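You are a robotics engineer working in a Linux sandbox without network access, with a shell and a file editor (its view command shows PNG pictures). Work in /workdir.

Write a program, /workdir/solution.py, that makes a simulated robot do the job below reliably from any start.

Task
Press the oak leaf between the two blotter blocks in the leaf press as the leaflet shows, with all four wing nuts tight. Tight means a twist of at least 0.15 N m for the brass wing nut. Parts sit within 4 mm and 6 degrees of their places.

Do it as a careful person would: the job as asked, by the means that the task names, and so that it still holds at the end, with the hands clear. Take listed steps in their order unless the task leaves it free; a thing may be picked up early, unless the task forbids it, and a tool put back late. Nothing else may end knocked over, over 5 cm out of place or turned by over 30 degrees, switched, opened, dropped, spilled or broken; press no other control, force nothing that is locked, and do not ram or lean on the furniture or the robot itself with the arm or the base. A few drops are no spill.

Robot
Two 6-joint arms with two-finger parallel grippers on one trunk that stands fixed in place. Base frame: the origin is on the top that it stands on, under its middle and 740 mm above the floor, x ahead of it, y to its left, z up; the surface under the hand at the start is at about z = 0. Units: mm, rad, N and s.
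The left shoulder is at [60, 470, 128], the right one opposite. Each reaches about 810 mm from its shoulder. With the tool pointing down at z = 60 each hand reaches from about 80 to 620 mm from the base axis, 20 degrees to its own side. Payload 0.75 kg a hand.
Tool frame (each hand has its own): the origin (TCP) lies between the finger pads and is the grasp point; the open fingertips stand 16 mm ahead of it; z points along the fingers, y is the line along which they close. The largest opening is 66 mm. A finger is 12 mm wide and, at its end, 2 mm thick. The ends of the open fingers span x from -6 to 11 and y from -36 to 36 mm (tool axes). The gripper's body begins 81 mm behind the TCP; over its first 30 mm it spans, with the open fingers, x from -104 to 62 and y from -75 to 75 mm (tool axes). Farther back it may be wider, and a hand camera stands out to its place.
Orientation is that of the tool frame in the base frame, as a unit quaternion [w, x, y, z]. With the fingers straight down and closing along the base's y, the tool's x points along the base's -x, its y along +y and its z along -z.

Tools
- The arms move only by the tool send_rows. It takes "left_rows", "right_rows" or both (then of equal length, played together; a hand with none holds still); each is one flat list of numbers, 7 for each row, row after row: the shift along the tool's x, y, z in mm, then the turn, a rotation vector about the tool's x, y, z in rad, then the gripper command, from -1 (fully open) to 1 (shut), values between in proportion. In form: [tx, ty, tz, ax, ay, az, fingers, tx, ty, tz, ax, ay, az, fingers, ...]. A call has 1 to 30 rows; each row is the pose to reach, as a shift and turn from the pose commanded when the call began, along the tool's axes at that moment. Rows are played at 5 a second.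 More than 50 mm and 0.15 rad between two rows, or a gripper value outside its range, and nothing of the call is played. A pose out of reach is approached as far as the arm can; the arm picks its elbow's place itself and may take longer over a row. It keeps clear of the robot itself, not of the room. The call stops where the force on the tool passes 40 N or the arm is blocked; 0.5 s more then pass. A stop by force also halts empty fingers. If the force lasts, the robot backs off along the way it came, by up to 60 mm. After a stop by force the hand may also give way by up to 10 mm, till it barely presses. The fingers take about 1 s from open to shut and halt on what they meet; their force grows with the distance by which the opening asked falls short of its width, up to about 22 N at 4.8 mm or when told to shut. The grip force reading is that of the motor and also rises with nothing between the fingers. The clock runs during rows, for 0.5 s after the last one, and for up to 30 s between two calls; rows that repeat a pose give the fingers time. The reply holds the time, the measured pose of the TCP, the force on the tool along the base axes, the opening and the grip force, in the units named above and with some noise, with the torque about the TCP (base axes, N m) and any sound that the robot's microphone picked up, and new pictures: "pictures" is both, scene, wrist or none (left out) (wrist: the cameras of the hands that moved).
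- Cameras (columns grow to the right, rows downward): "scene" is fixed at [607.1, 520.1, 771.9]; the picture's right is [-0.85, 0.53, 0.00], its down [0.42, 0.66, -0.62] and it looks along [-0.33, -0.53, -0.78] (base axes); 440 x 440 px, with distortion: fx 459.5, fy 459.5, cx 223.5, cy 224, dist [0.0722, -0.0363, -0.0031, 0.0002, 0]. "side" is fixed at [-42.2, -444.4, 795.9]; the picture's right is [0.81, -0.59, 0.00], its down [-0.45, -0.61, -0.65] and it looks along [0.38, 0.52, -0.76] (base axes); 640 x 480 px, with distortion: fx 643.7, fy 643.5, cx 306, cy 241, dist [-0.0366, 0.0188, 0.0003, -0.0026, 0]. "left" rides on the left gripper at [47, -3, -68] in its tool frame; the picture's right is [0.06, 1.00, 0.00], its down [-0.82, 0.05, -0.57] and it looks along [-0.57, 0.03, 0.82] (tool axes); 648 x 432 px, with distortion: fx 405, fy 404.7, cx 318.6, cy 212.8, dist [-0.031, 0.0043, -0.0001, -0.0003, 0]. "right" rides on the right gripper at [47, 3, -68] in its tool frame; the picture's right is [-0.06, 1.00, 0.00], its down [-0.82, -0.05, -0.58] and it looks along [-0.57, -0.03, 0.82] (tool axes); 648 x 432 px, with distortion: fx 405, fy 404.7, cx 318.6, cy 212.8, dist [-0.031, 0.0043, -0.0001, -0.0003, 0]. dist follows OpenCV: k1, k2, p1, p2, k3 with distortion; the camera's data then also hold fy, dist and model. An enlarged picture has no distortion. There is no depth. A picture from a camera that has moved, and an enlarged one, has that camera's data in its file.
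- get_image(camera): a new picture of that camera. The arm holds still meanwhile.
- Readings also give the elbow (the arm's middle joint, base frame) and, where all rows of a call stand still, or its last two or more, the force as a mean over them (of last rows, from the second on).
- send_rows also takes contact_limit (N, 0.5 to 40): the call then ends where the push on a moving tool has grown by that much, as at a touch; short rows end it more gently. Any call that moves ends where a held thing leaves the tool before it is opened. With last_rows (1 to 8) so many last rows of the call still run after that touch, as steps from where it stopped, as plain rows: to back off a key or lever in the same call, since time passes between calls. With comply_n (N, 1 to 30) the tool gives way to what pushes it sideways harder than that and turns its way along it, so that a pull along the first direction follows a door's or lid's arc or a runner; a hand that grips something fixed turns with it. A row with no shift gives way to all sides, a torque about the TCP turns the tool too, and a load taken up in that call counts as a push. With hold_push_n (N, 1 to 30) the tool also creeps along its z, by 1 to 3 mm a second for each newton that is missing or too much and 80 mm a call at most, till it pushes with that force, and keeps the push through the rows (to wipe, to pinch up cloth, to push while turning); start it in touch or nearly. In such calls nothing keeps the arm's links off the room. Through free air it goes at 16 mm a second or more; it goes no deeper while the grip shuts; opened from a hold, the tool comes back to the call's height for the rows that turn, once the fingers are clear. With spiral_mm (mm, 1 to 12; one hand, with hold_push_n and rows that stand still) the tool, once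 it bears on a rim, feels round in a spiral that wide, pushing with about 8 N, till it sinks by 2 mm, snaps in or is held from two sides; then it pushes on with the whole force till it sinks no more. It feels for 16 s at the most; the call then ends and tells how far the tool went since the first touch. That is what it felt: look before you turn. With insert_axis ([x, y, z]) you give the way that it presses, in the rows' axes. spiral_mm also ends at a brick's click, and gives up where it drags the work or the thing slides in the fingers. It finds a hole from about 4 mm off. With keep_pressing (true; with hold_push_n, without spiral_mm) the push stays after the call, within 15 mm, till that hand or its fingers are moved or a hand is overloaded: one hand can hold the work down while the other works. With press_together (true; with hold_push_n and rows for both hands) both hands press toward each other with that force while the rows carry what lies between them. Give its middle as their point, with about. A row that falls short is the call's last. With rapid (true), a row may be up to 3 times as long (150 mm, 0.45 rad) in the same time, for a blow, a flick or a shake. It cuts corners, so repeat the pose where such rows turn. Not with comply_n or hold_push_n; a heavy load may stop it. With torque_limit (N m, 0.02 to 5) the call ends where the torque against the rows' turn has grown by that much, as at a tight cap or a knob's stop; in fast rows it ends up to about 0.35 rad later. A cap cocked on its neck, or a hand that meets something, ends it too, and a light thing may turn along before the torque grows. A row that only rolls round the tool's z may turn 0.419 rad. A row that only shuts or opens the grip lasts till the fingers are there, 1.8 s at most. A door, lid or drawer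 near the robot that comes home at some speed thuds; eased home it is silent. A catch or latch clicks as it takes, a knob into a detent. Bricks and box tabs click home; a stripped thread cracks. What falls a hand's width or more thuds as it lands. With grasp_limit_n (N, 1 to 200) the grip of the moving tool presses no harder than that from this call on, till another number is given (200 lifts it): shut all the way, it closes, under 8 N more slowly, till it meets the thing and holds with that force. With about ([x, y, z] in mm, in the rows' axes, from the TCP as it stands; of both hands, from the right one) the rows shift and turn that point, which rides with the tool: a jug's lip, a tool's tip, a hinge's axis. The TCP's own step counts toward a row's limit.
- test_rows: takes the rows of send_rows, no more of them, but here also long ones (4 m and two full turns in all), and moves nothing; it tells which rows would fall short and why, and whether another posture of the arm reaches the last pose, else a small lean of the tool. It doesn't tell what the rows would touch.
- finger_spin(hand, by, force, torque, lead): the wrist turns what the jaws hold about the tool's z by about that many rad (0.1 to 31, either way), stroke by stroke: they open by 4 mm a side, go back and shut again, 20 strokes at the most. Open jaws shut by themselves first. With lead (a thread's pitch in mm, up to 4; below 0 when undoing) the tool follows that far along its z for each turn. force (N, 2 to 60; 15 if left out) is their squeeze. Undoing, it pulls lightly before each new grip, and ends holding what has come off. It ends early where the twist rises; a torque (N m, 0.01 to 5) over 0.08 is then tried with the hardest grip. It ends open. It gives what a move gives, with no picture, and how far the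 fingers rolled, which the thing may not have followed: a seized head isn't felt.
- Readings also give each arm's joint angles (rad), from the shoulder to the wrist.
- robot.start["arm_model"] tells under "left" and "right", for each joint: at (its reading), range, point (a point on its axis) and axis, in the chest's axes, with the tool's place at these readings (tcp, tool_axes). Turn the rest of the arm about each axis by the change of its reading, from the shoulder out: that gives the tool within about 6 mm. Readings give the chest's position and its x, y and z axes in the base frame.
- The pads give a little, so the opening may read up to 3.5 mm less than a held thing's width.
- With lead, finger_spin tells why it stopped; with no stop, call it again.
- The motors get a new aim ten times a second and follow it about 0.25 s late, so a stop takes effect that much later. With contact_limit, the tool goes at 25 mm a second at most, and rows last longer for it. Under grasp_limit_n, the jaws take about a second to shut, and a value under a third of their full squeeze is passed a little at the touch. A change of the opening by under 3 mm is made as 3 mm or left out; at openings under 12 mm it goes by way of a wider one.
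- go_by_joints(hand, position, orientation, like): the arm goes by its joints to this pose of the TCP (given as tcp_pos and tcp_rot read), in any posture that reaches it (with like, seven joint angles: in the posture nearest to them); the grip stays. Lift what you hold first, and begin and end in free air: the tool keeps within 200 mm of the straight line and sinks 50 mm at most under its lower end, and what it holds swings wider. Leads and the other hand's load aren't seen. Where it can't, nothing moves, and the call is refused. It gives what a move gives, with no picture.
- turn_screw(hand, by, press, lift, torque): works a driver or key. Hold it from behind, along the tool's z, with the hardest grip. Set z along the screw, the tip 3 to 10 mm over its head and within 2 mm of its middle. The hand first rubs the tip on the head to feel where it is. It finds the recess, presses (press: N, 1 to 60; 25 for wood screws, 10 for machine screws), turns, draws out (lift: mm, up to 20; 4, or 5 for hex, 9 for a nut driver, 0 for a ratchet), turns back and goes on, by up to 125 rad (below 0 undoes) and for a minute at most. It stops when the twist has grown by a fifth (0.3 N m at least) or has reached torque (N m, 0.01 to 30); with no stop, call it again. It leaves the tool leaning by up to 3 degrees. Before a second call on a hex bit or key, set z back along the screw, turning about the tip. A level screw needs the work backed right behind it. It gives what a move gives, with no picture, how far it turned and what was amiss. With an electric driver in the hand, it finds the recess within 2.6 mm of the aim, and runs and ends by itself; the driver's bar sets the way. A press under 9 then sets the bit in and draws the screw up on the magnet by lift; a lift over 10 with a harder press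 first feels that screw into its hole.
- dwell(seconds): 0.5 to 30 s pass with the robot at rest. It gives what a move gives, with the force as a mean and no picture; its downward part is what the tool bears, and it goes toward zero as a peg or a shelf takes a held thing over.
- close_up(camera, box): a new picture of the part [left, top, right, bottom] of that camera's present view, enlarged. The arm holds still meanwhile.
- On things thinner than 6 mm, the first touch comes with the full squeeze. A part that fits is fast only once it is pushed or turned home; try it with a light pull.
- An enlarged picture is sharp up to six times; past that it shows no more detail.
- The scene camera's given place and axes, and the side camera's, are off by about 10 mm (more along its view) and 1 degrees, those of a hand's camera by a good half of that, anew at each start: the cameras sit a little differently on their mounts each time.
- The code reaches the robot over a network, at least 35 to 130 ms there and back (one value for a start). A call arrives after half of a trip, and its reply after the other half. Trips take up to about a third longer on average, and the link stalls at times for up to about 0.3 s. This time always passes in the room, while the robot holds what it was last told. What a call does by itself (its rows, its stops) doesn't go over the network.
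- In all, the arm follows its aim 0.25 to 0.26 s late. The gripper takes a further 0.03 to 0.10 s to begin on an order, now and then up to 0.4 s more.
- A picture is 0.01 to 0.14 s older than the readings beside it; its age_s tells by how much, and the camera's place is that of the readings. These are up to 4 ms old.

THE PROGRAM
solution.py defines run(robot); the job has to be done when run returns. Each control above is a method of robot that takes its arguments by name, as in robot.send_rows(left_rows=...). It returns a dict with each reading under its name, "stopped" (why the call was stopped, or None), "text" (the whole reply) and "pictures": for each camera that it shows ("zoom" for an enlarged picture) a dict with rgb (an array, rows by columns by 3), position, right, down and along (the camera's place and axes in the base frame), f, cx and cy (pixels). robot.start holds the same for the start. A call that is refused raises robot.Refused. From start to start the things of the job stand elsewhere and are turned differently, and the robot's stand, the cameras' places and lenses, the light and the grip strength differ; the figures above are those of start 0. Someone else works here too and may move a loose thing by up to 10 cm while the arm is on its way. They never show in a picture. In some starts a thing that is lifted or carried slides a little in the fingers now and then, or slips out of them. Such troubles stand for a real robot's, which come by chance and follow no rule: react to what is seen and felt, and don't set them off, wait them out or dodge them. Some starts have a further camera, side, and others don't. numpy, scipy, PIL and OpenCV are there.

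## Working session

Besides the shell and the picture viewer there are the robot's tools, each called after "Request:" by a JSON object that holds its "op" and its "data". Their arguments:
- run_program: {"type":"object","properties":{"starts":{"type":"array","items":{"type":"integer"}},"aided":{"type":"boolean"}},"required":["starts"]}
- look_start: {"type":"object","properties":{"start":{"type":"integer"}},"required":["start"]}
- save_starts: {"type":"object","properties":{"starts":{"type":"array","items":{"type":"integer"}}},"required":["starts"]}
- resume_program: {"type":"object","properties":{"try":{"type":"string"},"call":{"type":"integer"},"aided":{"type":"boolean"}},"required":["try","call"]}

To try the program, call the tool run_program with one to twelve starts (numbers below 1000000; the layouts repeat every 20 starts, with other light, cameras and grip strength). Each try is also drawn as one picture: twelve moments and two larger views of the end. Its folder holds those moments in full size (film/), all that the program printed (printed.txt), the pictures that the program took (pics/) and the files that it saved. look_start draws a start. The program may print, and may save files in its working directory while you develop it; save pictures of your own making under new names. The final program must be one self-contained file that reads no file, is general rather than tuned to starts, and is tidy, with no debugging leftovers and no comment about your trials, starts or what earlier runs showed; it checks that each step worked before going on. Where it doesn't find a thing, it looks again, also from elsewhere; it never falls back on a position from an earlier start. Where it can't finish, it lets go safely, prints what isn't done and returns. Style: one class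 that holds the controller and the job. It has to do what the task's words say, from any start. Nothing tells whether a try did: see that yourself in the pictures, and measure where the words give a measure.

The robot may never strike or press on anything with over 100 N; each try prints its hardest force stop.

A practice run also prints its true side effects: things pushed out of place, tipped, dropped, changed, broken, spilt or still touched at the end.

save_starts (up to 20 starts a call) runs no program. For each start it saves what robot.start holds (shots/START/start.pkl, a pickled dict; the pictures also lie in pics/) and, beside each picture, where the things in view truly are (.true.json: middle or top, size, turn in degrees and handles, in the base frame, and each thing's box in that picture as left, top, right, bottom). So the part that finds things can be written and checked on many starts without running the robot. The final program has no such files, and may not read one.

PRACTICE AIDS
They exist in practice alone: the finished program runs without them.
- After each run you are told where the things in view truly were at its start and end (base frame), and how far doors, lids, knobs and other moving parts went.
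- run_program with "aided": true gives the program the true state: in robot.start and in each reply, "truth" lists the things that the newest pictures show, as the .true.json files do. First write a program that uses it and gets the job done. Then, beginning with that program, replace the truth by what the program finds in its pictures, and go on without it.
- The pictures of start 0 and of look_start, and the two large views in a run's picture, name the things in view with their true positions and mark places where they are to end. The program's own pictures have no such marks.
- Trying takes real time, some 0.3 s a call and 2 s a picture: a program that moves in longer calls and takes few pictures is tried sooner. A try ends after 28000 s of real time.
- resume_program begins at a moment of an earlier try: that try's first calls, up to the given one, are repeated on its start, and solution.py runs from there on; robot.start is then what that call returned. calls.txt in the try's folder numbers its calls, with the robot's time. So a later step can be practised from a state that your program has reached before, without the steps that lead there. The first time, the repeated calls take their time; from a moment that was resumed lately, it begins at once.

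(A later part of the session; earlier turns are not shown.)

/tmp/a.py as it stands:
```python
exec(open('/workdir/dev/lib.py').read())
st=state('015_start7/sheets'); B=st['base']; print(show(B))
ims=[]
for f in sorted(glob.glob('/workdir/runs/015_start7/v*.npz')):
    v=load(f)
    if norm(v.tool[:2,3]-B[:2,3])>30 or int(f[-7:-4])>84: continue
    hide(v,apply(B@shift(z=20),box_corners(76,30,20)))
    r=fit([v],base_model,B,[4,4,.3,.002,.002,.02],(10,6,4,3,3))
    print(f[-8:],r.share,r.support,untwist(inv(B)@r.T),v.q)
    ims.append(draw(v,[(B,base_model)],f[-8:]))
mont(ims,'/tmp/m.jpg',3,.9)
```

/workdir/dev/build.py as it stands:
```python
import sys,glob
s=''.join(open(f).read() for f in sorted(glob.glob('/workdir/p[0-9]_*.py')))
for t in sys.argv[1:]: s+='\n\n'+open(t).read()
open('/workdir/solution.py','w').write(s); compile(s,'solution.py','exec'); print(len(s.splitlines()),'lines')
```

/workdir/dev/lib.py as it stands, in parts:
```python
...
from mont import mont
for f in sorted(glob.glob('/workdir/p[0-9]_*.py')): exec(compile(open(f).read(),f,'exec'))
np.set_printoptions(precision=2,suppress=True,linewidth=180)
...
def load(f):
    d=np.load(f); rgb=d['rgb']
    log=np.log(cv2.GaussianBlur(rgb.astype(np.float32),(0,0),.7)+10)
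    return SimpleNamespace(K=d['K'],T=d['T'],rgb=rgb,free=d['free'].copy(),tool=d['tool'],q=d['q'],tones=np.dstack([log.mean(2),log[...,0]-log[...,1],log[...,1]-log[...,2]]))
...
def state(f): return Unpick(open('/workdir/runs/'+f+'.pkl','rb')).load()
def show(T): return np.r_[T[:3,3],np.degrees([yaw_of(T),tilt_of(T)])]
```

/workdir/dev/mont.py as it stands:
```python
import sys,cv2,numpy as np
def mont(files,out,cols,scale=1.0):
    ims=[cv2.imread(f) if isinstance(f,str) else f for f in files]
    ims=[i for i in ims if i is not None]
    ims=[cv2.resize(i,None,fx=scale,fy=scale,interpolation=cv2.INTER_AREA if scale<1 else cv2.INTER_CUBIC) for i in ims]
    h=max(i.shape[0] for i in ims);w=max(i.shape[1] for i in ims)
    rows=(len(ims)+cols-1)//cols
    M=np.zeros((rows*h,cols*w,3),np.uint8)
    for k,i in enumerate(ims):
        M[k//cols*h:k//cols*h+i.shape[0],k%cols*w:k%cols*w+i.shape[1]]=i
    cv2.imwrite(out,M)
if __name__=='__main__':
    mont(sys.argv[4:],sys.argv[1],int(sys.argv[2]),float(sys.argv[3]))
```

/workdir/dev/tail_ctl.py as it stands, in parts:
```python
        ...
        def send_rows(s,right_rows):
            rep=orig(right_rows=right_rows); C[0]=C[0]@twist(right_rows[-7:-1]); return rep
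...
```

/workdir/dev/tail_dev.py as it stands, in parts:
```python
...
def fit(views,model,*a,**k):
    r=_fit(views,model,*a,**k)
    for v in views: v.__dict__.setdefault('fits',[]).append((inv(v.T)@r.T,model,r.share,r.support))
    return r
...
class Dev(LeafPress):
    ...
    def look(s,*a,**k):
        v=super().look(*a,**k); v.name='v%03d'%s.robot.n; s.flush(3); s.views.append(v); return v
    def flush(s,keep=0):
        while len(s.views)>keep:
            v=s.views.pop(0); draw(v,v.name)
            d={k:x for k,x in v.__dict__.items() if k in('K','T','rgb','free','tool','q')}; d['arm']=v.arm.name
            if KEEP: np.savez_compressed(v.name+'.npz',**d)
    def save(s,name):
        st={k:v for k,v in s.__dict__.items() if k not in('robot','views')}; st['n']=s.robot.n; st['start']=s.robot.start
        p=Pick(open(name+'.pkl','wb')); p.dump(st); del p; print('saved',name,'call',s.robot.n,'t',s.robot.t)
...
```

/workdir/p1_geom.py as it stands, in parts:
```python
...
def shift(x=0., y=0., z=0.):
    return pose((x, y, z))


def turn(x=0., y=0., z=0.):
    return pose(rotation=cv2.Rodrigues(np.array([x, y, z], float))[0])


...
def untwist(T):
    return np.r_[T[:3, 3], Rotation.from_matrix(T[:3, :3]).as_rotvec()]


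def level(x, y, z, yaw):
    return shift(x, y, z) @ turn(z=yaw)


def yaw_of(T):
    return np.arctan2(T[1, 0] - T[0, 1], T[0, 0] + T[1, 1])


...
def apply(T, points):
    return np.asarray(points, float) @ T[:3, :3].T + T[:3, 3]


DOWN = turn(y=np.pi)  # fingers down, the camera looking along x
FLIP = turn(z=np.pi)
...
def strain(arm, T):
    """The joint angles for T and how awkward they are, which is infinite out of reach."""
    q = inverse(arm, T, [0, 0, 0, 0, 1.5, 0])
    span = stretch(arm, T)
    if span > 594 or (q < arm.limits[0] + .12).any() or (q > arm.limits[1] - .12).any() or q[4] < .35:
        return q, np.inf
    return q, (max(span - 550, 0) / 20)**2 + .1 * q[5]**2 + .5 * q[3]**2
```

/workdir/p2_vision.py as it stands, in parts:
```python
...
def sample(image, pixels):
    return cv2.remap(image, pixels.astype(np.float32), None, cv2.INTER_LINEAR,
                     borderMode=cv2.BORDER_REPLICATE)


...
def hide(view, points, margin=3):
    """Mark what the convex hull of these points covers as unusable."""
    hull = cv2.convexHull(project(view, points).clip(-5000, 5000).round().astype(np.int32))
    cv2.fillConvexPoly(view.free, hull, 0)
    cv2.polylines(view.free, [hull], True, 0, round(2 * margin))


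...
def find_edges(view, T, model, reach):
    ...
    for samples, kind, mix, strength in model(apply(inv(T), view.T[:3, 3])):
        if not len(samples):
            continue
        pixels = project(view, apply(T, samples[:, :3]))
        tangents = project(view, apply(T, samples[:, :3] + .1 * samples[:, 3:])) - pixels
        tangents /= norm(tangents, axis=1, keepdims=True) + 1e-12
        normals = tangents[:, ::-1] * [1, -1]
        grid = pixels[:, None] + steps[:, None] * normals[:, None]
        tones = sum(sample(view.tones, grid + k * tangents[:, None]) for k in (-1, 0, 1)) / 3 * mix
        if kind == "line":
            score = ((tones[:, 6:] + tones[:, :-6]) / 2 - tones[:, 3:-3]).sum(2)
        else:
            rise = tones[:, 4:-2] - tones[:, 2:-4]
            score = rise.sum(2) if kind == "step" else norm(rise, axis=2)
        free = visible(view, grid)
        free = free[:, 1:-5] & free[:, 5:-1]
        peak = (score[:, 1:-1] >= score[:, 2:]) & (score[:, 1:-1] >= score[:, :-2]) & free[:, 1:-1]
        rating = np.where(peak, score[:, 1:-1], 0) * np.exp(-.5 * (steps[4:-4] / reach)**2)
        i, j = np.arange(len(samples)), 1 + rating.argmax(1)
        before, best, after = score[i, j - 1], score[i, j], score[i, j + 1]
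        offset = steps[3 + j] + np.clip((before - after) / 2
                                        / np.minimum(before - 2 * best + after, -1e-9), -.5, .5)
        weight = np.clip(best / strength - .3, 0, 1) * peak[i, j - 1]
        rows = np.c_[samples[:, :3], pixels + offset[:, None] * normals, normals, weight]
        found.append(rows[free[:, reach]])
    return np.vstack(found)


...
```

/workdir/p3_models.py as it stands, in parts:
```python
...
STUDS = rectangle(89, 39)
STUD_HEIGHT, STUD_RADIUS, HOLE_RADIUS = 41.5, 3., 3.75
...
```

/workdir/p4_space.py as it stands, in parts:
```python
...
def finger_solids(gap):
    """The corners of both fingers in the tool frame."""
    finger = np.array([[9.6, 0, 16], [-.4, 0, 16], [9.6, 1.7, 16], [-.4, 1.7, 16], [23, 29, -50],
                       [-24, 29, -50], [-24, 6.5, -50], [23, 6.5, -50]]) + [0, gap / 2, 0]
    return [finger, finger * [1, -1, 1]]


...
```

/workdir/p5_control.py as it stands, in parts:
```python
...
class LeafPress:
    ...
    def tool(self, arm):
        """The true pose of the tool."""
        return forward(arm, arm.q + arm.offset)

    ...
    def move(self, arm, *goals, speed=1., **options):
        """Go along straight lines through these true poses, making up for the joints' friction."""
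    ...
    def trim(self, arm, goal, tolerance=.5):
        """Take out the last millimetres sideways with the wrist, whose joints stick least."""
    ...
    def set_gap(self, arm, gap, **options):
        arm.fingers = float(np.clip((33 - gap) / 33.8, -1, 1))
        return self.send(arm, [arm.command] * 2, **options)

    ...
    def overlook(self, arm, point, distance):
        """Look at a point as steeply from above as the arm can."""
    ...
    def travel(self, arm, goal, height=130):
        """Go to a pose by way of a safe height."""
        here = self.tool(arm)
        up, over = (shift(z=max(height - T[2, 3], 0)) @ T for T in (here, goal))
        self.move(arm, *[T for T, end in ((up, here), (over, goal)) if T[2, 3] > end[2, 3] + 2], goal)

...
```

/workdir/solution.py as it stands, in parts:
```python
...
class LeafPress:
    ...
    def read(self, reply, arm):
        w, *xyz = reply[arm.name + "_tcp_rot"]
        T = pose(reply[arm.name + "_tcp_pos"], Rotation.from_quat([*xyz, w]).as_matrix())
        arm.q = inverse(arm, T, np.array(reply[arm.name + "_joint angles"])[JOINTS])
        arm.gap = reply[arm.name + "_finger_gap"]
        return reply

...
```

View /tmp/m.jpg

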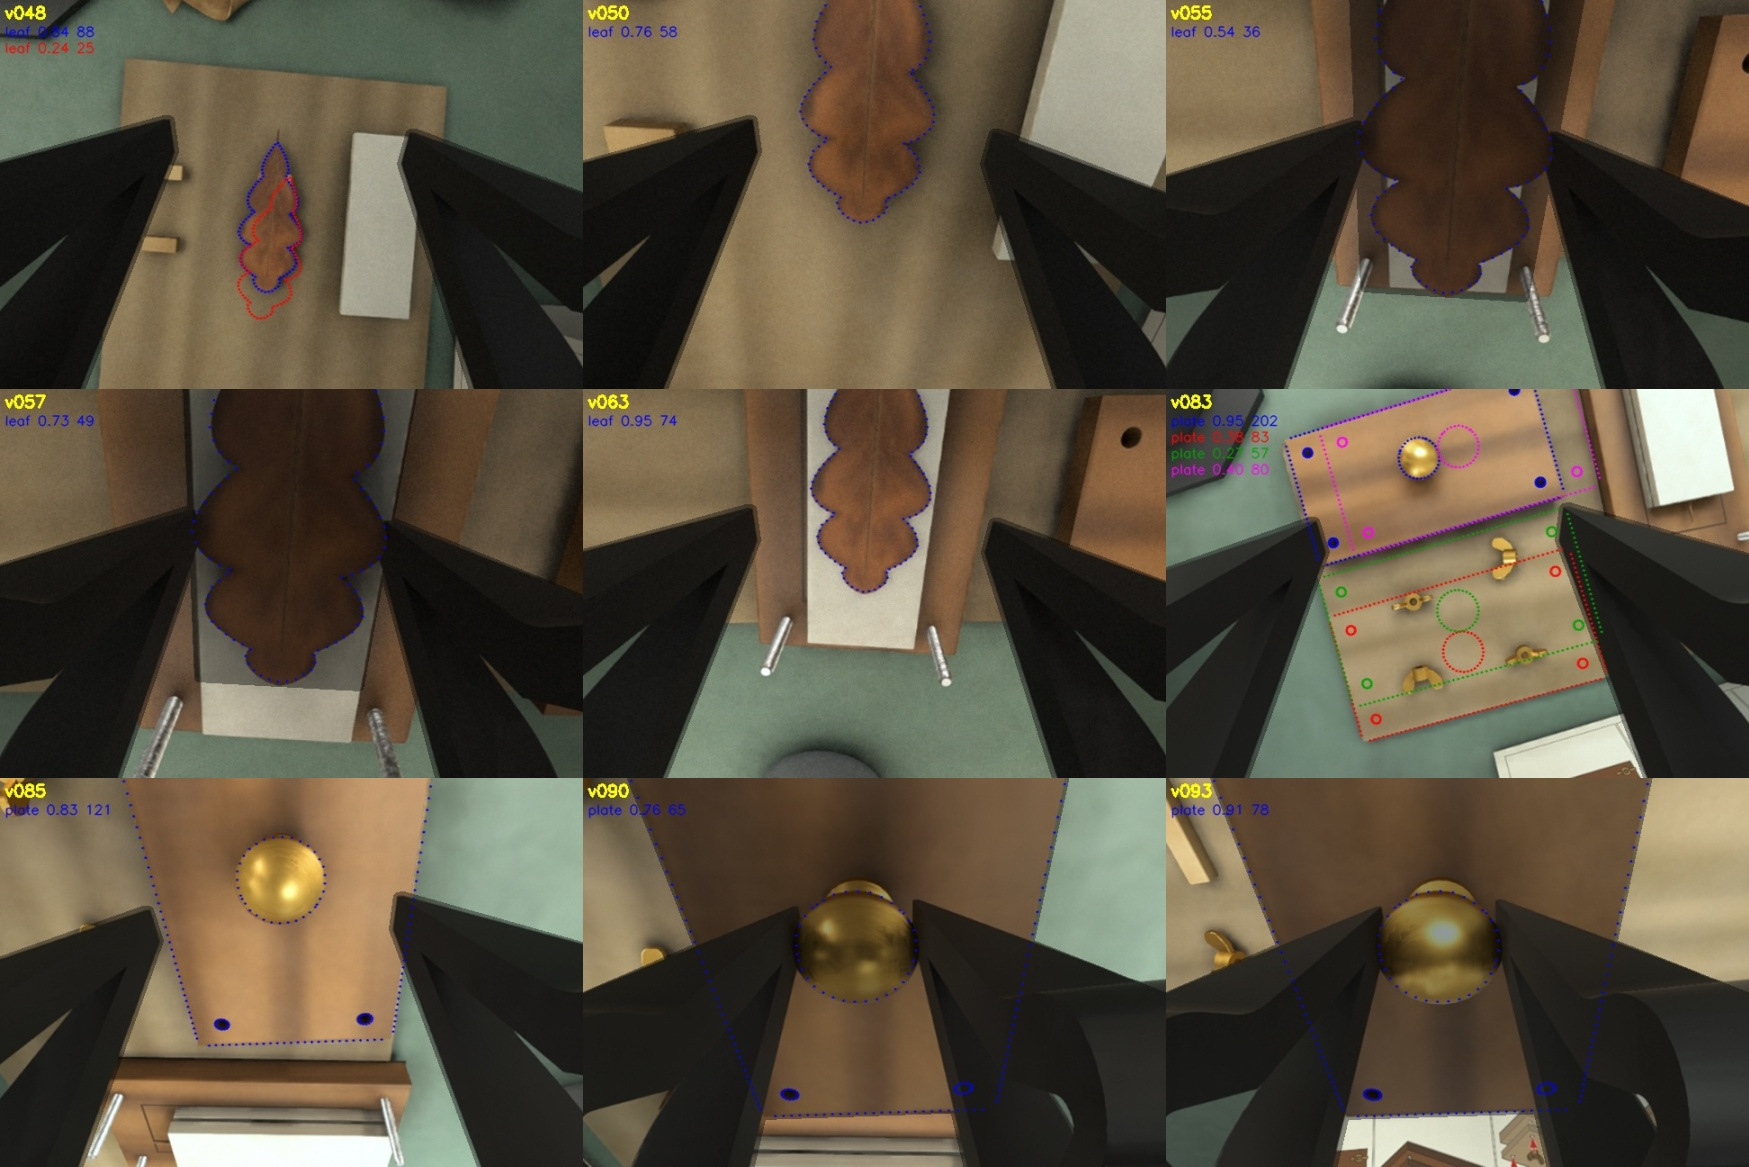

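```bash
cd /workdir; python3 - <<'E'
s=open('dev/lib.py').read()
s=s.replace("for f in sorted(glob.glob('/workdir/p[0-9]_*.py')): exec(compile(open(f).read(),f,'exec'))","exec(compile(''.join(open(f).read() for f in sorted(glob.glob('/workdir/p[0-9]_*.py'))),'/workdir/solution.py','exec'))")
open('dev/lib.py','w').write(s)
E
python3 /tmp/a.py && cp /tmp/m.jpg /tmp/m1.jpg
```

```text
[266.4  -48.15  29.49 173.8    0.  ]
v041.npz 0.8432738098074442 68.30517859440297 [ 0.56  0.72 -0.67  0.   -0.   -0.  ] [ 1.26  0.75  1.   -0.15  1.34 -1.96]
v048.npz 0.7882454434395408 102.47190764714031 [ 0.04  0.53 -0.26  0.   -0.   -0.  ] [ 1.26  0.7   0.91 -0.13  1.45 -1.99]
v059.npz 0.6979965131484216 63.51768269650637 [ 0.17  0.69 -0.66  0.   -0.   -0.  ] [ 1.28  0.73  1.03 -0.15  1.35 -1.94]
v064.npz 0.8381318998440557 106.44275128019507 [ 0.09  0.79 -0.48  0.    0.   -0.  ] [ 1.31  0.68  0.93 -0.2   1.48 -1.92]
v075.npz 0.6687084551411755 52.82796795615286 [ 0.31  0.7  -0.56  0.   -0.   -0.  ] [ 1.26  0.74  0.98 -0.15  1.36 -1.96]
v082.npz 0.8038354706376172 108.51778853607831 [-0.01  0.61 -0.34  0.   -0.   -0.  ] [ 1.26  0.71  0.85 -0.14  1.51 -1.99]
```

View /tmp/m1.jpg

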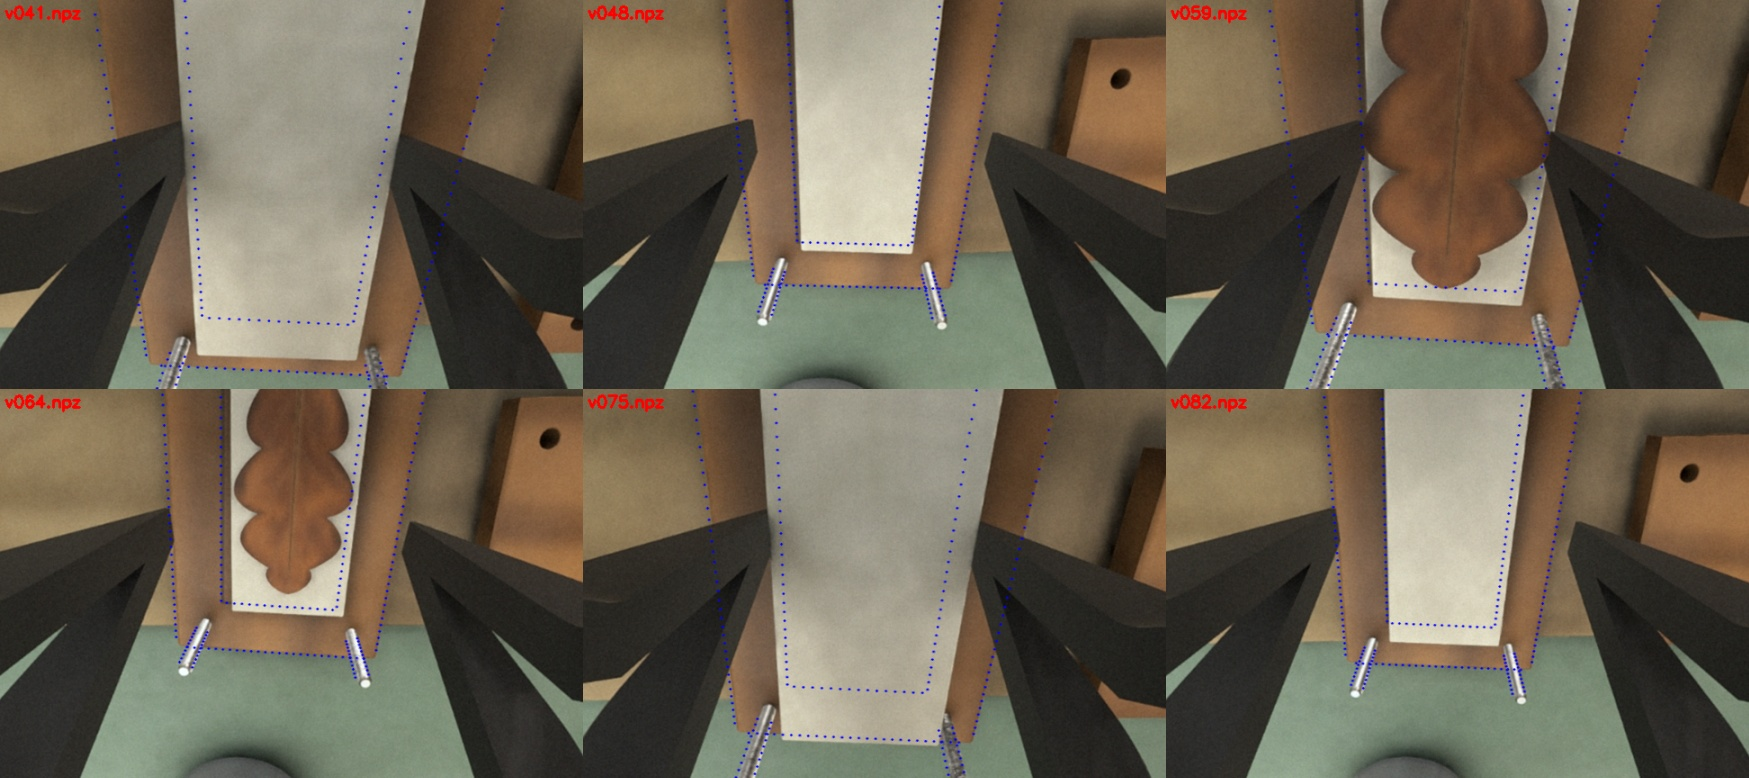

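```bash
cd /workdir/runs/015_start7; awk '/^## (4[1-8]|6[0-4]) /{p=1} /^## (49|65) /{p=0} p' texts.txt | grep -E '^##|left_tcp|left_force|left_finger_gap' | paste - - - - - | cut -c1-260; awk '/^## (10[1-6]) /{p=1} p' texts.txt | grep -v '^left' | head -60
```

```text
## 41 get_image {'camera': 'left'} [] 	## 42 send_rows {} [3] 	left_tcp_pos: [259.5, -46.0, 46.5]	left_tcp_rot: [0.005, 0.995, -0.053, 0.08]	left_force: [6.7, -21.6, -1.5]
left_finger_gap: 55.4	## 43 send_rows {} [4] 	left_tcp_pos: [258.6, -45.7, 46.2]	left_tcp_rot: [0.007, 0.996, -0.052, 0.075]	left_force: [-0.4, 3.0, -0.9]
left_finger_gap: 55.4	## 44 send_rows {} [4] 	left_tcp_pos: [256.9, -46.9, 46.3]	left_tcp_rot: [0.008, 0.996, -0.056, 0.072]	left_force: [-2.8, 7.7, -1.6]
left_finger_gap: 55.4	## 45 send_rows {} [2] 	left_tcp_pos: [256.8, -48.0, 46.4]	left_tcp_rot: [0.011, 0.996, -0.057, 0.073]	left_force: [3.3, -12.7, 2.3]
left_finger_gap: 62.3	## 46 send_rows {} [4] 	left_tcp_pos: [255.8, -48.2, 107.1]	left_tcp_rot: [0.013, 0.996, -0.059, 0.071]	left_force: [-0.2, -0.5, -6.2]
left_finger_gap: 62.5	## 47 send_rows {} [2] 	left_tcp_pos: [256.0, -49.0, 108.0]	left_tcp_rot: [0.015, 0.996, -0.059, 0.071]	left_force: [2.7, -8.4, 3.2]
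left_finger_gap: 65.3	## 48 get_image {'camera': 'left'} [] 	## 60 send_rows {} [3] 	left_tcp_pos: [240.0, -45.3, 55.4]	left_tcp_rot: [-0.007, 0.994, -0.047, 0.099]
left_force: [5.9, -22.0, -0.1]	left_finger_gap: 51.7	## 61 send_rows {} [2] 	left_tcp_pos: [240.1, -45.4, 55.3]	left_tcp_rot: [-0.007, 0.994, -0.047, 0.1]
left_force: [3.4, -9.7, 1.2]	left_finger_gap: 58.7	## 62 send_rows {} [4] 	left_tcp_pos: [239.0, -45.2, 115.1]	left_tcp_rot: [-0.007, 0.994, -0.049, 0.101]
left_force: [0.6, -2.0, -6.2]	left_finger_gap: 58.7	## 63 send_rows {} [2] 	left_tcp_pos: [238.3, -45.9, 115.9]	left_tcp_rot: [-0.006, 0.994, -0.052, 0.099]
left_force: [0.3, -2.2, -5.6]	left_finger_gap: 65.5	## 64 get_image {'camera': 'left'} [] 		
## 101 send_rows {} [2] 
time: 226.4
right_tcp_pos: [265.2, -51.2, 109.8]
right_tcp_rot: [0.012, 0.071, 0.997, -0.018]
right_force: [3.4, 7.3, 0.1]
right_wrist_torque: [-0.34, 0.04, 0.03]
right_finger_gap: 30.1
right_finger_force: 32.6
right_joint angles: [1.129, 0.429, 0.0, 1.367, -0.035, 1.372, 1.279]
right joints allow a turn about the tool's z of: [1.745, -4.189]
## 102 get_image {'camera': 'right'} [] 
taken
## 103 send_rows {} [2] 
time: 227.9
right_tcp_pos: [265.7, -50.1, 105.2]
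right_tcp_rot: [0.011, 0.073, 0.997, -0.019]
right_force: [-1.5, -3.1, 1.0]
right_wrist_torque: [-0.34, 0.11, 0.0]
right_finger_gap: 30.1
right_finger_force: 32.7
right_joint angles: [1.129, 0.438, 0.0, 1.367, -0.035, 1.365, 1.283]
right joints allow a turn about the tool's z of: [1.745, -4.189]
## 104 get_image {'camera': 'right'} [] 
taken
## 105 send_rows {} [3] 
time: 229.6
right_tcp_pos: [265.6, -50.7, 97.3]
right_tcp_rot: [0.01, 0.075, 0.997, -0.022]
right_force: [0.0, 0.9, 1.4]
right_wrist_torque: [-0.36, 0.06, 0.04]
right_finger_gap: 30.1
right_finger_force: 32.7
right_joint angles: [1.129, 0.447, 0.0, 1.381, -0.033, 1.347, 1.286]
right joints allow a turn about the tool's z of: [1.745, -4.189]
## 106 get_image {'camera': 'right'} [] 
taken
```

```bash
cd /workdir/runs/015_start7; python3 ../../dev/mont.py /tmp/m.jpg 2 1 v095.jpg v102.jpg v104.jpg v106.jpg; ls film
```

```text
00_86s.png
01_93s.png
02_110s.png
03_116s.png
04_133s.png
05_143s.png
06_160s.png
07_172s.png
08_191s.png
09_203s.png
10_226s.png
11_230s.png
```

View /tmp/m.jpg

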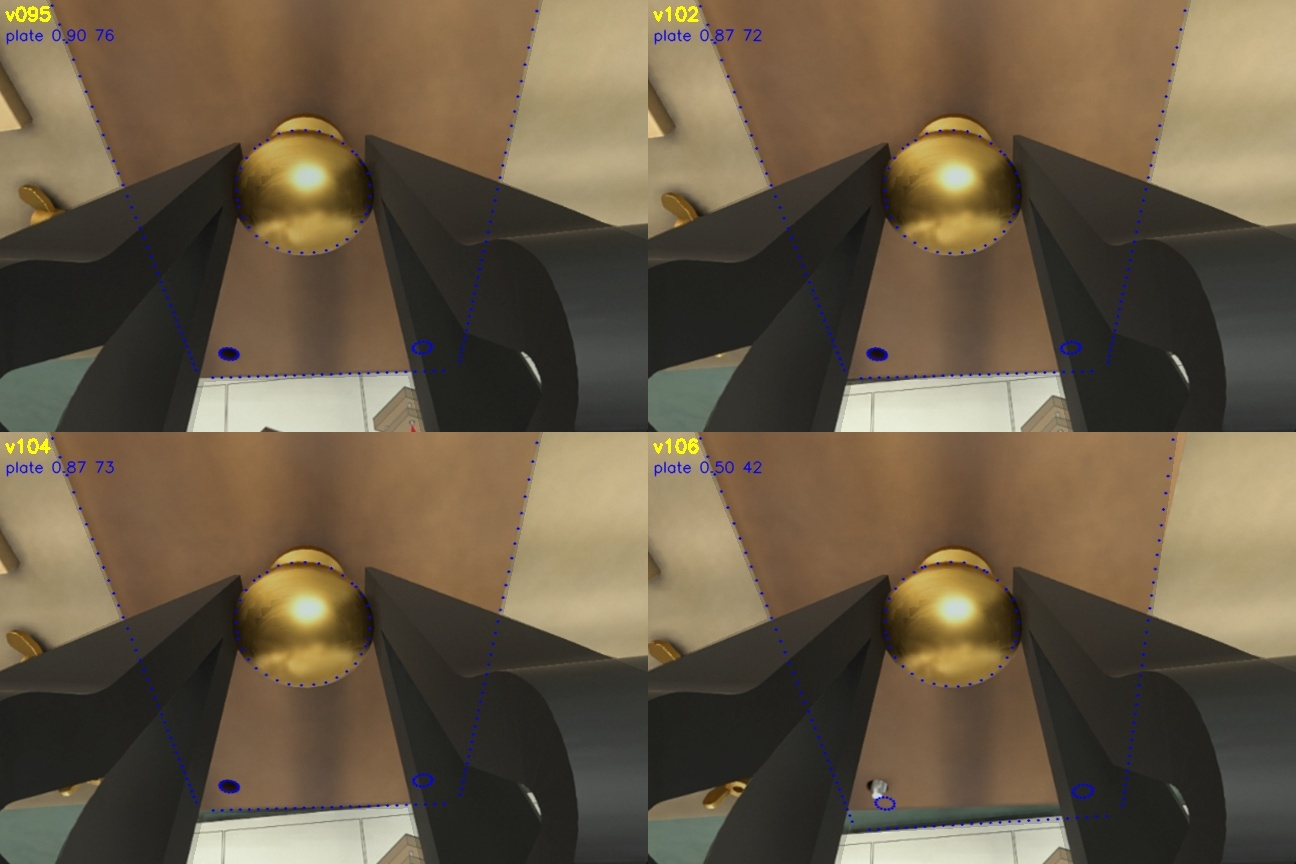

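```bash
cd /workdir; python3 - <<'E'
s=open('p2_vision.py').read()
s=s.replace("""        tones = sum(sample(view.tones, grid + k * tangents[:, None]) for k in (-1, 0, 1)) / 3 * mix
""","""        tones = sum(sample(view.tones, grid + k * tangents[:, None]) for k in (-1, 0, 1)) / 3
        bias, tones = .75 * (tones[:, 4:-2, 0] - tones[:, 2:-4, 0]) * (kind != "line"), tones * mix
""")
s=s.replace("""        offset = steps[3 + j] + np.clip((before - after) / 2
                                        / np.minimum(before - 2 * best + after, -1e-9), -.5, .5)
""","""        bend = np.minimum(before - 2 * best + after, -1e-9)
        offset = steps[3 + j] + bias[i, j] + np.clip((before - after) / 2 / bend, -.5, .5)
""")
open('p2_vision.py','w').write(s)
E
cat > /tmp/a.py <<'E'
exec(open('/workdir/dev/lib.py').read())
st=state('015_start7/sheets'); B=st['base']; print(show(B))
R='/workdir/runs/015_start7/v%03d.npz'
for n,T,m in((33,level(399,224,30,1.54),blotter_model),(35,level(399,224,30,1.54),blotter_model),(41,level(266,-48,48,-.1),blotter_model),(48,level(266,-50,39,-.1),blotter_model),(66,level(219,230,30,1.54),blotter_model),(68,level(219,230,30,1.54),blotter_model),(82,level(266,-50,50,-.1),blotter_model),
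  (50,level(309,227,23,-1.6),leaf_model),(52,level(309,227,23,-1.6),leaf_model),(59,level(270,-49,49,3.02),leaf_model),(64,level(265,-51,41,3.03),leaf_model),(86,level(225,-247,33,1.54),plate_model),(88,level(225,-247,33,1.54),plate_model)):
    v=load(R%n); v.free[:]=1
    for f in finger_solids(66 if n not in(41,59) else 54): hide(v,apply(v.tool,f),3)
    r=fit([v],m,T,[5,5,4,.04,.04,.05]); r2=fit([v],m,T,[5,5,.003,.00003,.00003,.05],begin=level(*r.T[:2,3],T[2,3],yaw_of(r.T)),reaches=(8,6,4,3))
    print(n,m.__name__,round(r.share,2),show(r.T),round(r2.share,2),show(r2.T))
E
python3 /tmp/a.py
cat > dev/tail_a.py <<'E'
def nutfit(views,T,yaws=(0,)):
    return max((fit(views,nut_model,T@level(x,y,0,a),[3,3,.3,.01,.01,.3],(40,24,16,10,6,4,3)) for x in(-2,2) for y in(-2,2) for a in yaws),key=lambda f:f.share)
def run(robot):
    J=Dev.load(robot,'015_start7/plate'); arm=J.right; part=J.plate; goal=J.goal
    try:
        J.move(arm,shift(z=-2)@goal@inv(part.held),speed=.15); print('seat',untwist(inv(goal)@J.tool(arm)@part.held))
        J.set_gap(arm,66); J.move(arm,shift(z=60)@J.tool(arm))
        v=J.overlook(arm,goal[:3,3],280); f=fit([v],plate_model,goal,[4,4,4,.02,.02,.03]); print('plate',f.share,show(f.T)); J.top=f.T
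        nut=level(401.5,-211,19,np.radians(88))
        grip=turn(z=np.pi/2)@DOWN@shift(z=-12)
        if strain(arm,nut@FLIP@grip)[1]<strain(arm,nut@grip)[1]: nut=nut@FLIP
        J.travel(arm,shift(z=40)@nut@grip); J.set_gap(arm,52)
        f=nutfit([J.look(arm,nut[:3,3],28)],nut); print('nut',f.share,show(f.T)); nut=level(*f.T[:2,3],19,yaw_of(f.T))
        J.move(arm,shift(z=12)@nut@grip); J.move(arm,nut@grip,speed=.3); J.trim(arm,nut@grip,.5)
        print(' at',untwist(inv(nut@grip)@J.tool(arm)))
        J.set_gap(arm,-1,grasp_limit_n=15); print('gap',arm.gap)
        held=inv(J.tool(arm))@nut
        J.move(arm,shift(z=15)@J.tool(arm),speed=.3)
        v=J.look(arm,apply(J.tool(arm)@held,[0,0,0]),28); f=fit([v],nut_model,v.tool@held,[3,3,2,.1,.1,.1],(40,24,16,10,6,4,3)); held=inv(v.tool)@f.T; print('held',f.share,untwist(inv(grip)@inv(held))*[1,1,1,57,57,57])
        stud=min(apply(J.top,STUDS),key=lambda p:norm(p-arm.shoulder)); print('stud',stud)
        tip=J.base[2,3]+STUD_HEIGHT
        G=min((level(*stud[:2],tip+10,a)@inv(held) for a in np.arange(0,6.28,.1)),key=lambda T:abs(strain(arm,T)[0][5]+2.5))
        J.travel(arm,shift(z=25)@G,140); J.look(arm); J.look(arm,[*stud[:2],tip+10],40)
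        J.move(arm,shift(z=5)@G,speed=.3); J.trim(arm,shift(z=5)@G,.4); print('over',untwist(inv(G)@J.tool(arm)),arm.q)
        J.look(arm,[*stud[:2],tip+10],40)
        J.G,J.held,J.stud=G,held,stud
        J.save('nut')
    finally: J.flush()
E
python3 dev/build.py dev/tail_dev.py dev/tail_a.py
```

```text
[266.4  -48.15  29.49 173.8    0.  ]
33 blotter_model 0.92 [399.16 224.65  27.15  88.24   7.36] 0.77 [399.22 224.07  30.    88.36   0.  ]
35 blotter_model 1.0 [399.11 225.4   29.3   88.13   0.27] 1.0 [399.05 225.68  30.    88.17   0.  ]
41 blotter_model 1.0 [266.29 -48.34  48.25  -6.1    0.96] 0.96 [265.37 -48.15  48.    -5.99   0.  ]
48 blotter_model 1.0 [265.15 -49.66  38.54  -6.52   0.12] 1.0 [265.39 -49.69  39.    -6.52   0.  ]
66 blotter_model 0.91 [218.73 230.08  30.09  88.01   4.48] 0.67 [218.19 229.86  30.    88.04   0.  ]
68 blotter_model 1.0 [219.47 229.72  29.49  88.19   0.42] 1.0 [219.45 229.71  30.    88.22   0.  ]
82 blotter_model 1.0 [265.27 -50.01  49.35  -6.13   0.08] 1.0 [265.65 -50.05  50.    -6.1    0.  ]
50 leaf_model 0.86 [308.85 227.11  24.04 -91.72   0.69] 0.85 [308.85 227.    23.   -91.71   0.  ]
52 leaf_model 0.77 [309.32 228.11  24.38 -91.85   0.78] 0.73 [309.49 227.79  23.   -91.98   0.  ]
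59 leaf_model 0.75 [270.91 -49.18  49.12 173.07   2.44] 0.41 [270.57 -49.37  49.   172.97   0.  ]
64 leaf_model 0.96 [264.71 -51.02  40.96 174.52   0.74] 1.0 [264.74 -51.04  41.   174.51   0.  ]
86 plate_model 0.94 [ 224.61 -246.62   32.52   88.41    0.55] 0.96 [ 224.69 -246.91   33.     88.29    0.  ]
88 plate_model 0.79 [ 224.47 -248.47   34.32   88.32    0.42] 0.74 [ 224.86 -246.93   33.     88.17    0.  ]
831 lines
```

Request:
{"op": "resume_program", "data": {"try": "015_start7", "call": 100}}

```text
start 7: the program ran to its end; ended at 267 s after 24 calls; force stops 0; side effects: press nut is still touched; picture: runs/016_start7/film.png
truly, at the start (base frame, mm): leaf press base middle [262.0, -49.0, 40.0], turned 174.0 degrees; blotter block middle [216.0, 228.0, 26.0], turned -92.0 degrees; blotter block middle [396.0, 223.0, 26.0], turned -92.0 degrees; orange oak leaf middle [306.0, 231.0, 22.0], turned -92.0 degrees; press top plate middle [221.0, -247.0, 43.0], turned -92.0 degrees; brass wing nut middle [313.0, -204.0, 16.0], turned -17.0 degrees; brass wing nut middle [398.0, -212.0, 20.0], turned -92.0 degrees; brass wing nut middle [325.0, -290.0, 20.0], turned -92.0 degrees; brass wing nut middle [392.0, -304.0, 16.0], turned 84.0 degrees; press parts board middle [304.0, -10.0, 11.0], turned -92.0 degrees; leaf press leaflet middle [571.0, -54.0, 133.0], turned -90.0 degrees
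truly, at the end (base frame, mm): leaf press base middle [262.0, -49.0, 40.0], turned 174.0 degrees; blotter block middle [216.0, 228.0, 26.0], turned -92.0 degrees; blotter block middle [262.0, -52.0, 33.0], turned 173.0 degrees; orange oak leaf middle [312.0, 223.0, 22.0], turned -138.0 degrees; press top plate middle [261.0, -50.0, 61.0], turned 174.0 degrees; brass wing nut middle [313.0, -204.0, 16.0], turned -17.0 degrees; brass wing nut middle [167.0, -82.0, 83.0], turned 126.0 degrees; brass wing nut middle [325.0, -290.0, 20.0], turned -92.0 degrees; brass wing nut middle [392.0, -304.0, 16.0], turned 84.0 degrees; press parts board middle [304.0, -10.0, 11.0], turned -92.0 degrees; leaf press leaflet middle [571.0, -54.0, 133.0], turned -90.0 degrees
seat [-1.61 -1.27 -7.09 -0.01  0.    0.  ]
plate 0.7857881208035126 [265.75 -49.85  53.25  -6.32   0.47]
nut 0.640412302286074 [ 400.17 -211.96   18.74  -91.66    0.5 ]
 at [ 0.35 -0.02  0.34  0.01  0.    0.  ]
gap 35.1
held 0.6863399184597155 [-1.34  0.04  1.8   0.89  2.1  -0.09]
stud [173.   -78.82  52.49]
over [ 0.06  0.23 -4.94 -0.01  0.   -0.  ] [ 1.32  0.21  1.74 -0.06  1.17 -2.4 ]
saved nut call 124 t 266.7
```

```bash
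cd /workdir/runs; head -c 1500 016_start7/calls.txt; echo; wc -l 016_start7/calls.txt 015_start7/calls.txt; sed -n 28,104p 015_start7/calls.txt | cut -c1-150
```

```text
1 1.0 s go_by_joints
2 1.1 s get_image
3 2.1 s go_by_joints
4 2.2 s get_image
5 4.2 s send_rows
6 8.0 s send_rows
7 8.2 s get_image
8 11.9 s send_rows
9 12.1 s get_image
10 15.5 s send_rows
11 15.7 s get_image
12 22.9 s send_rows
13 23.0 s get_image
14 29.9 s send_rows
15 30.0 s get_image
16 34.2 s send_rows
17 34.3 s get_image
18 42.5 s send_rows
19 47.5 s send_rows
20 53.1 s send_rows
21 53.3 s get_image
22 60.2 s send_rows
23 60.3 s get_image
24 65.0 s send_rows
25 65.1 s get_image
26 71.0 s send_rows
27 71.1 s get_image
28 77.1 s send_rows
29 77.3 s get_image
30 85.5 s send_rows
31 90.2 s send_rows
32 92.6 s send_rows
33 92.7 s get_image
34 100.2 s send_rows
35 100.3 s get_image
36 101.7 s send_rows
37 102.9 s send_rows
38 104.8 s send_rows
39 110.3 s send_rows
40 111.8 s send_rows
41 111.9 s get_image
42 113.2 s send_rows
43 114.7 s send_rows
44 116.2 s send_rows
45 117.2 s send_rows
46 118.7 s send_rows
47 119.7 s send_rows
48 119.8 s get_image
49 125.4 s send_rows
50 125.5 s get_image
51 129.4 s send_rows
52 129.5 s get_image
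53 130.9 s send_rows
54 132.2 s send_rows
55 133.6 s send_rows
56 136.2 s send_rows
57 139.0 s send_rows
58 140.2 s send_rows
59 140.4 s get_image
60 141.8 s send_rows
61 144.0 s send_rows
62 145.5 s send_rows
63 147.1 s send_rows
64 147.2 s get_image
65 152.7 s send_rows
66 152.8 s get_image
67 156.8 s send_rows
68 156.9 s get_image
69 158.4 s send_rows
70 159.6 s send_rows
71 161.1 s send_rows
72 165.9 s send_rows
73 171.8 s send_rows
74 173.1 s
 124 016_start7/calls.txt
 106 015_start7/calls.txt
 230 total
28 77.1 s send_rows
29 77.3 s get_image
30 85.5 s send_rows
31 90.2 s send_rows
32 92.6 s send_rows
33 92.7 s get_image
34 100.2 s send_rows
35 100.3 s get_image
36 101.7 s send_rows
37 102.9 s send_rows
38 104.8 s send_rows
39 110.3 s send_rows
40 111.8 s send_rows
41 111.9 s get_image
42 113.2 s send_rows
43 114.7 s send_rows
44 116.2 s send_rows
45 117.8 s send_rows
46 119.3 s send_rows
47 120.7 s send_rows
48 120.8 s get_image
49 126.4 s send_rows
50 126.6 s get_image
51 130.4 s send_rows
52 130.5 s get_image
53 132.0 s send_rows
54 133.2 s send_rows
55 134.8 s send_rows
56 137.3 s send_rows
57 142.9 s send_rows
58 144.2 s send_rows
59 144.3 s get_image
60 145.7 s send_rows
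61 147.8 s send_rows
62 149.2 s send_rows
63 150.4 s send_rows
64 150.6 s get_image
65 156.0 s send_rows
66 156.2 s get_image
67 160.1 s send_rows
68 160.2 s get_image
69 161.7 s send_rows
70 162.9 s send_rows
71 164.4 s send_rows
72 166.0 s send_rows
73 171.9 s send_rows
74 173.2 s send_rows
75 173.3 s get_image
76 174.8 s send_rows
77 176.2 s send_rows
78 177.7 s send_rows
79 178.9 s send_rows
80 180.3 s send_rows
81 181.4 s send_rows
82 181.5 s get_image
83 188.4 s send_rows
84 191.5 s send_rows
85 194.1 s send_rows
86 194.2 s get_image
87 203.2 s send_rows
88 203.4 s get_image
89 204.8 s send_rows
90 206.1 s send_rows
91 207.5 s send_rows
92 214.2 s send_rows
93 216.5 s send_rows
94 217.8 s send_rows
95 217.9 s get_image
96 219.5 s send_rows
97 221.0 s send_rows
98 222.4 s send_rows
99 223.9 s send_rows
100 225.3 s send_rows
101 226.4 s send_rows
102 226.5 s get_image
103 227.9 s send_rows
104 228.0 s get_image
```

View /workdir/runs/016_start7/film.png

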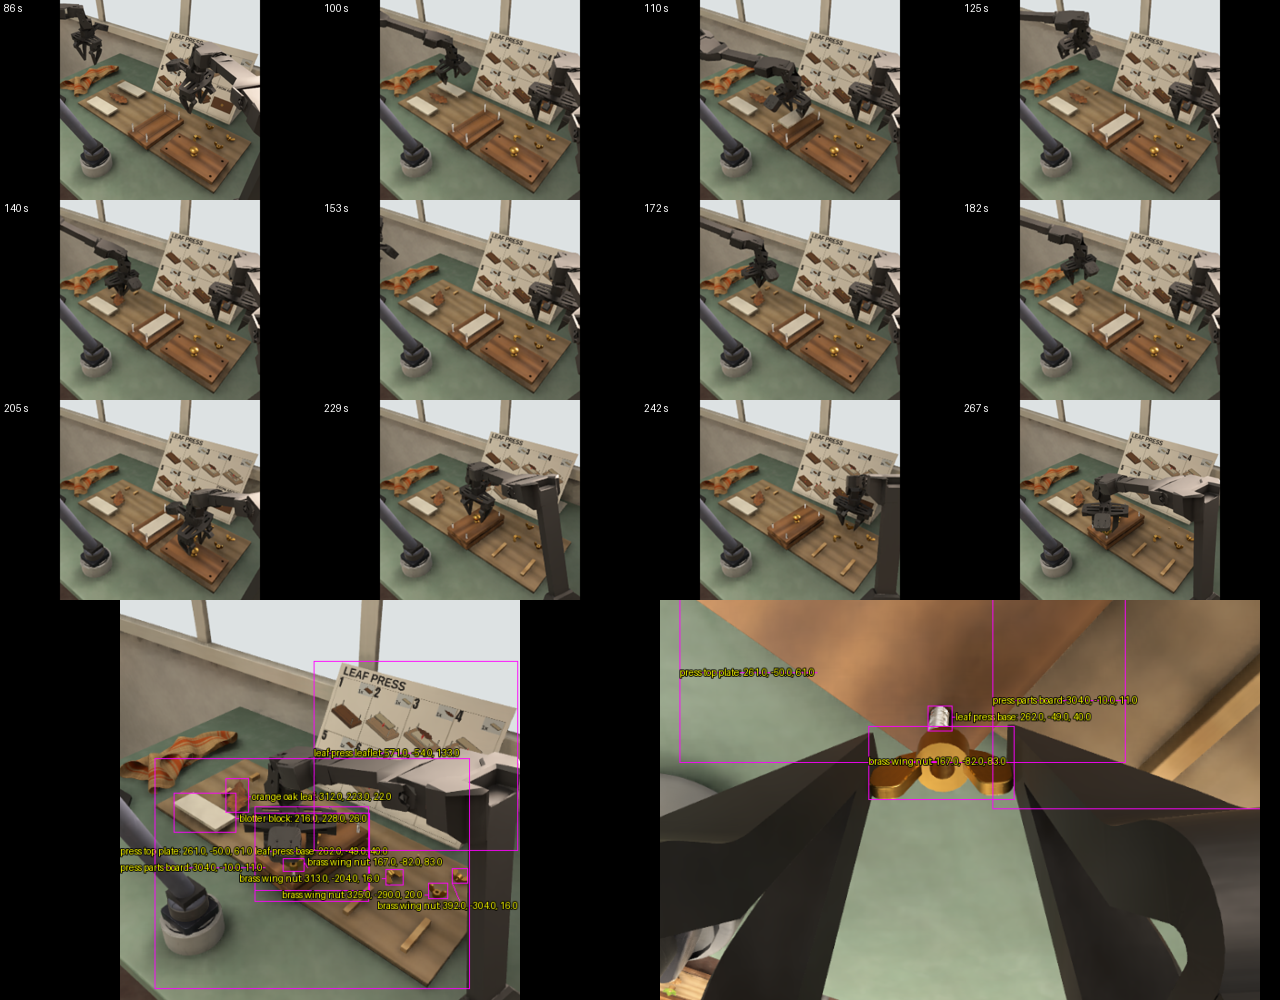

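```bash
cd /workdir; python3 - <<'E'
s=open('dev/tail_a.py').read()
s=s.replace("        J.save('nut')\n","""        def roll(a,n=None,**o):
            n=n or int(abs(a)/.4)+1
            r=J.read(J.robot.send_rows(right_rows=np.ravel([[0,0,0,0,0,a*k/n,arm.fingers] for k in range(1,n+1)]).tolist(),**o),arm)
            arm.command=arm.command+[0,0,0,0,0,a]
            print('roll',a,(J.tool(arm)@held)[:3,3]-[*stud[:2],tip+10],'q5',round(arm.q[5],2),r['right_force'],r['right_wrist_torque'],r['stopped'],arm.gap)
        def see():
            v=J.look(arm,apply(J.tool(arm)@held,[0,0,0]),28); f=fit([v],nut_model,v.tool@held,[3,3,3,.1,.1,.2],(40,24,16,10,6,4,3)); print('  see',round(f.share,2),show(f.T)-[*stud[:2],tip+10,0,0])
        r=J.move(arm,shift(z=-4)@G,speed=.2); print('down',untwist(inv(G)@J.tool(arm)),r['right_force']); see()
        for k in range(5): roll(1.)
        see()
        for k in range(3):
            J.set_gap(arm,48); see(); roll(-np.pi); J.set_gap(arm,-1); roll(np.pi)
        J.set_gap(arm,48); see()
""")
open('dev/tail_a.py','w').write(s)
E
python3 dev/build.py dev/tail_dev.py dev/tail_a.py
```

```text
843 lines
```

Request:
{"op": "resume_program", "data": {"try": "015_start7", "call": 100}}

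```text
start 7: the program ran to its end; ended at 308 s after 53 calls; force stops 0; side effects: none; picture: runs/017_start7/film.png
truly, at the start (base frame, mm): leaf press base middle [262.0, -49.0, 40.0], turned 174.0 degrees; blotter block middle [216.0, 228.0, 26.0], turned -92.0 degrees; blotter block middle [396.0, 223.0, 26.0], turned -92.0 degrees; orange oak leaf middle [306.0, 231.0, 22.0], turned -92.0 degrees; press top plate middle [221.0, -247.0, 43.0], turned -92.0 degrees; brass wing nut middle [313.0, -204.0, 16.0], turned -17.0 degrees; brass wing nut middle [398.0, -212.0, 20.0], turned -92.0 degrees; brass wing nut middle [325.0, -290.0, 20.0], turned -92.0 degrees; brass wing nut middle [392.0, -304.0, 16.0], turned 84.0 degrees; press parts board middle [304.0, -10.0, 11.0], turned -92.0 degrees; leaf press leaflet middle [571.0, -54.0, 133.0], turned -90.0 degrees
truly, at the end (base frame, mm): leaf press base middle [259.0, -52.0, 40.0], turned 175.0 degrees; blotter block middle [216.0, 228.0, 26.0], turned -92.0 degrees; orange oak leaf middle [312.0, 223.0, 22.0], turned -138.0 degrees; press top plate middle [259.0, -53.0, 61.0], turned 175.0 degrees; brass wing nut middle [313.0, -204.0, 16.0], turned -18.0 degrees; brass wing nut middle [168.0, -84.0, 78.0], turned 17.0 degrees; brass wing nut middle [325.0, -290.0, 20.0], turned -92.0 degrees; brass wing nut middle [392.0, -304.0, 16.0], turned 84.0 degrees; press parts board middle [304.0, -10.0, 11.0], turned -92.0 degrees; leaf press leaflet middle [571.0, -54.0, 133.0], turned -90.0 degrees
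seat [-1.16 -0.92 -6.79 -0.01  0.    0.  ]
plate 0.7751790812164446 [266.17 -49.76  53.16  -6.38   0.52]
nut 0.6160993555119482 [ 400.25 -212.04   18.58  -91.64    0.59]
 at [-0.57  0.05  0.16  0.01 -0.    0.  ]
gap 35.1
held 0.7314871296095077 [-2.95 -0.02  2.01  0.83  1.66  0.37]
stud [173.39 -78.63  52.36]
over [-0.1   0.11 -4.09 -0.01  0.   -0.  ] [ 1.32  0.22  1.74 -0.05  1.18 -2.4 ]
down [-0.03  0.29  5.35 -0.   -0.    0.01] [0.4, 1.2, 4.8]
  see 0.83 [  3.02   2.57   3.32 122.97  10.7 ]
roll 1.0 [-1.49 -0.68 -5.87] q5 -1.41 [0.3, 3.7, 3.0] [-0.41, 0.08, -0.02] None 32.2
roll 1.0 [-2.01 -2.72 -5.84] q5 -0.41 [0.6, 2.3, 2.3] [-0.32, 0.05, 0.05] None 32.2
roll 1.0 [-1.38 -2.54 -6.07] q5 0.59 [1.7, 5.5, 3.5] [-0.07, -0.04, 0.04] None 32.2
roll 1.0 [-0.45 -2.73 -7.26] q5 1.59 [0.9, -4.7, 1.7] [0.38, -0.15, 0.09] None 32.2
roll 1.0 [-0.31 -1.9  -7.33] q5 2.59 [1.5, 0.7, 7.2] [-0.3, 0.0, 0.02] None 32.0
  see 0.84 [  -1.61    0.54    1.92 -163.45    6.8 ]
  see 0.66 [  -1.59   -0.96   -0.65 -162.98    1.61]
roll -3.141592653589793 [-1.46 -5.12 -7.54] q5 -0.54 [0.3, -1.0, 1.6] [0.05, 0.08, -0.04] None 48.1
roll 3.141592653589793 [-2.2  -0.38 -8.2 ] q5 2.59 [1.0, 1.5, 3.2] [-0.35, -0.01, 0.04] None 32.2
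  see 0.24 [  -1.65   -3.57   -6.2  -158.9     7.57]
roll -3.141592653589793 [-1.69 -5.64 -8.63] q5 -0.54 [0.5, 0.8, 0.6] [-0.09, 0.13, -0.03] None 47.3
roll 3.141592653589793 [-2.09 -1.16 -8.98] q5 2.59 [2.3, 3.6, 1.6] [-0.19, 0.15, -0.03] None 32.2
  see 0.37 [  -0.56   -4.25   -7.82 -161.96    5.22]
roll -3.141592653589793 [-2.07 -5.86 -9.24] q5 -0.54 [-1.6, -7.2, -1.7] [0.32, -0.17, 0.05] None 47.3
roll 3.141592653589793 [-2.   -1.49 -9.4 ] q5 2.6 [0.1, -1.3, -0.9] [0.16, 0.03, -0.02] None 32.2
  see 0.37 [  -0.85   -3.38   -7.47 -161.48    6.99]
```

```bash
cd /workdir/runs/017_start7; ls v*.jpg | tr '\n' ' '; python3 ../../dev/mont.py /tmp/m.jpg 4 .75 $(ls v*.jpg | tail -n +2); grep -iE 'click|sound|heard|thud|crack' texts.txt
```

```text
v105.jpg v108.jpg v118.jpg v121.jpg v122.jpg v128.jpg v130.jpg v136.jpg v138.jpg v143.jpg v148.jpg v153.jpg 
```

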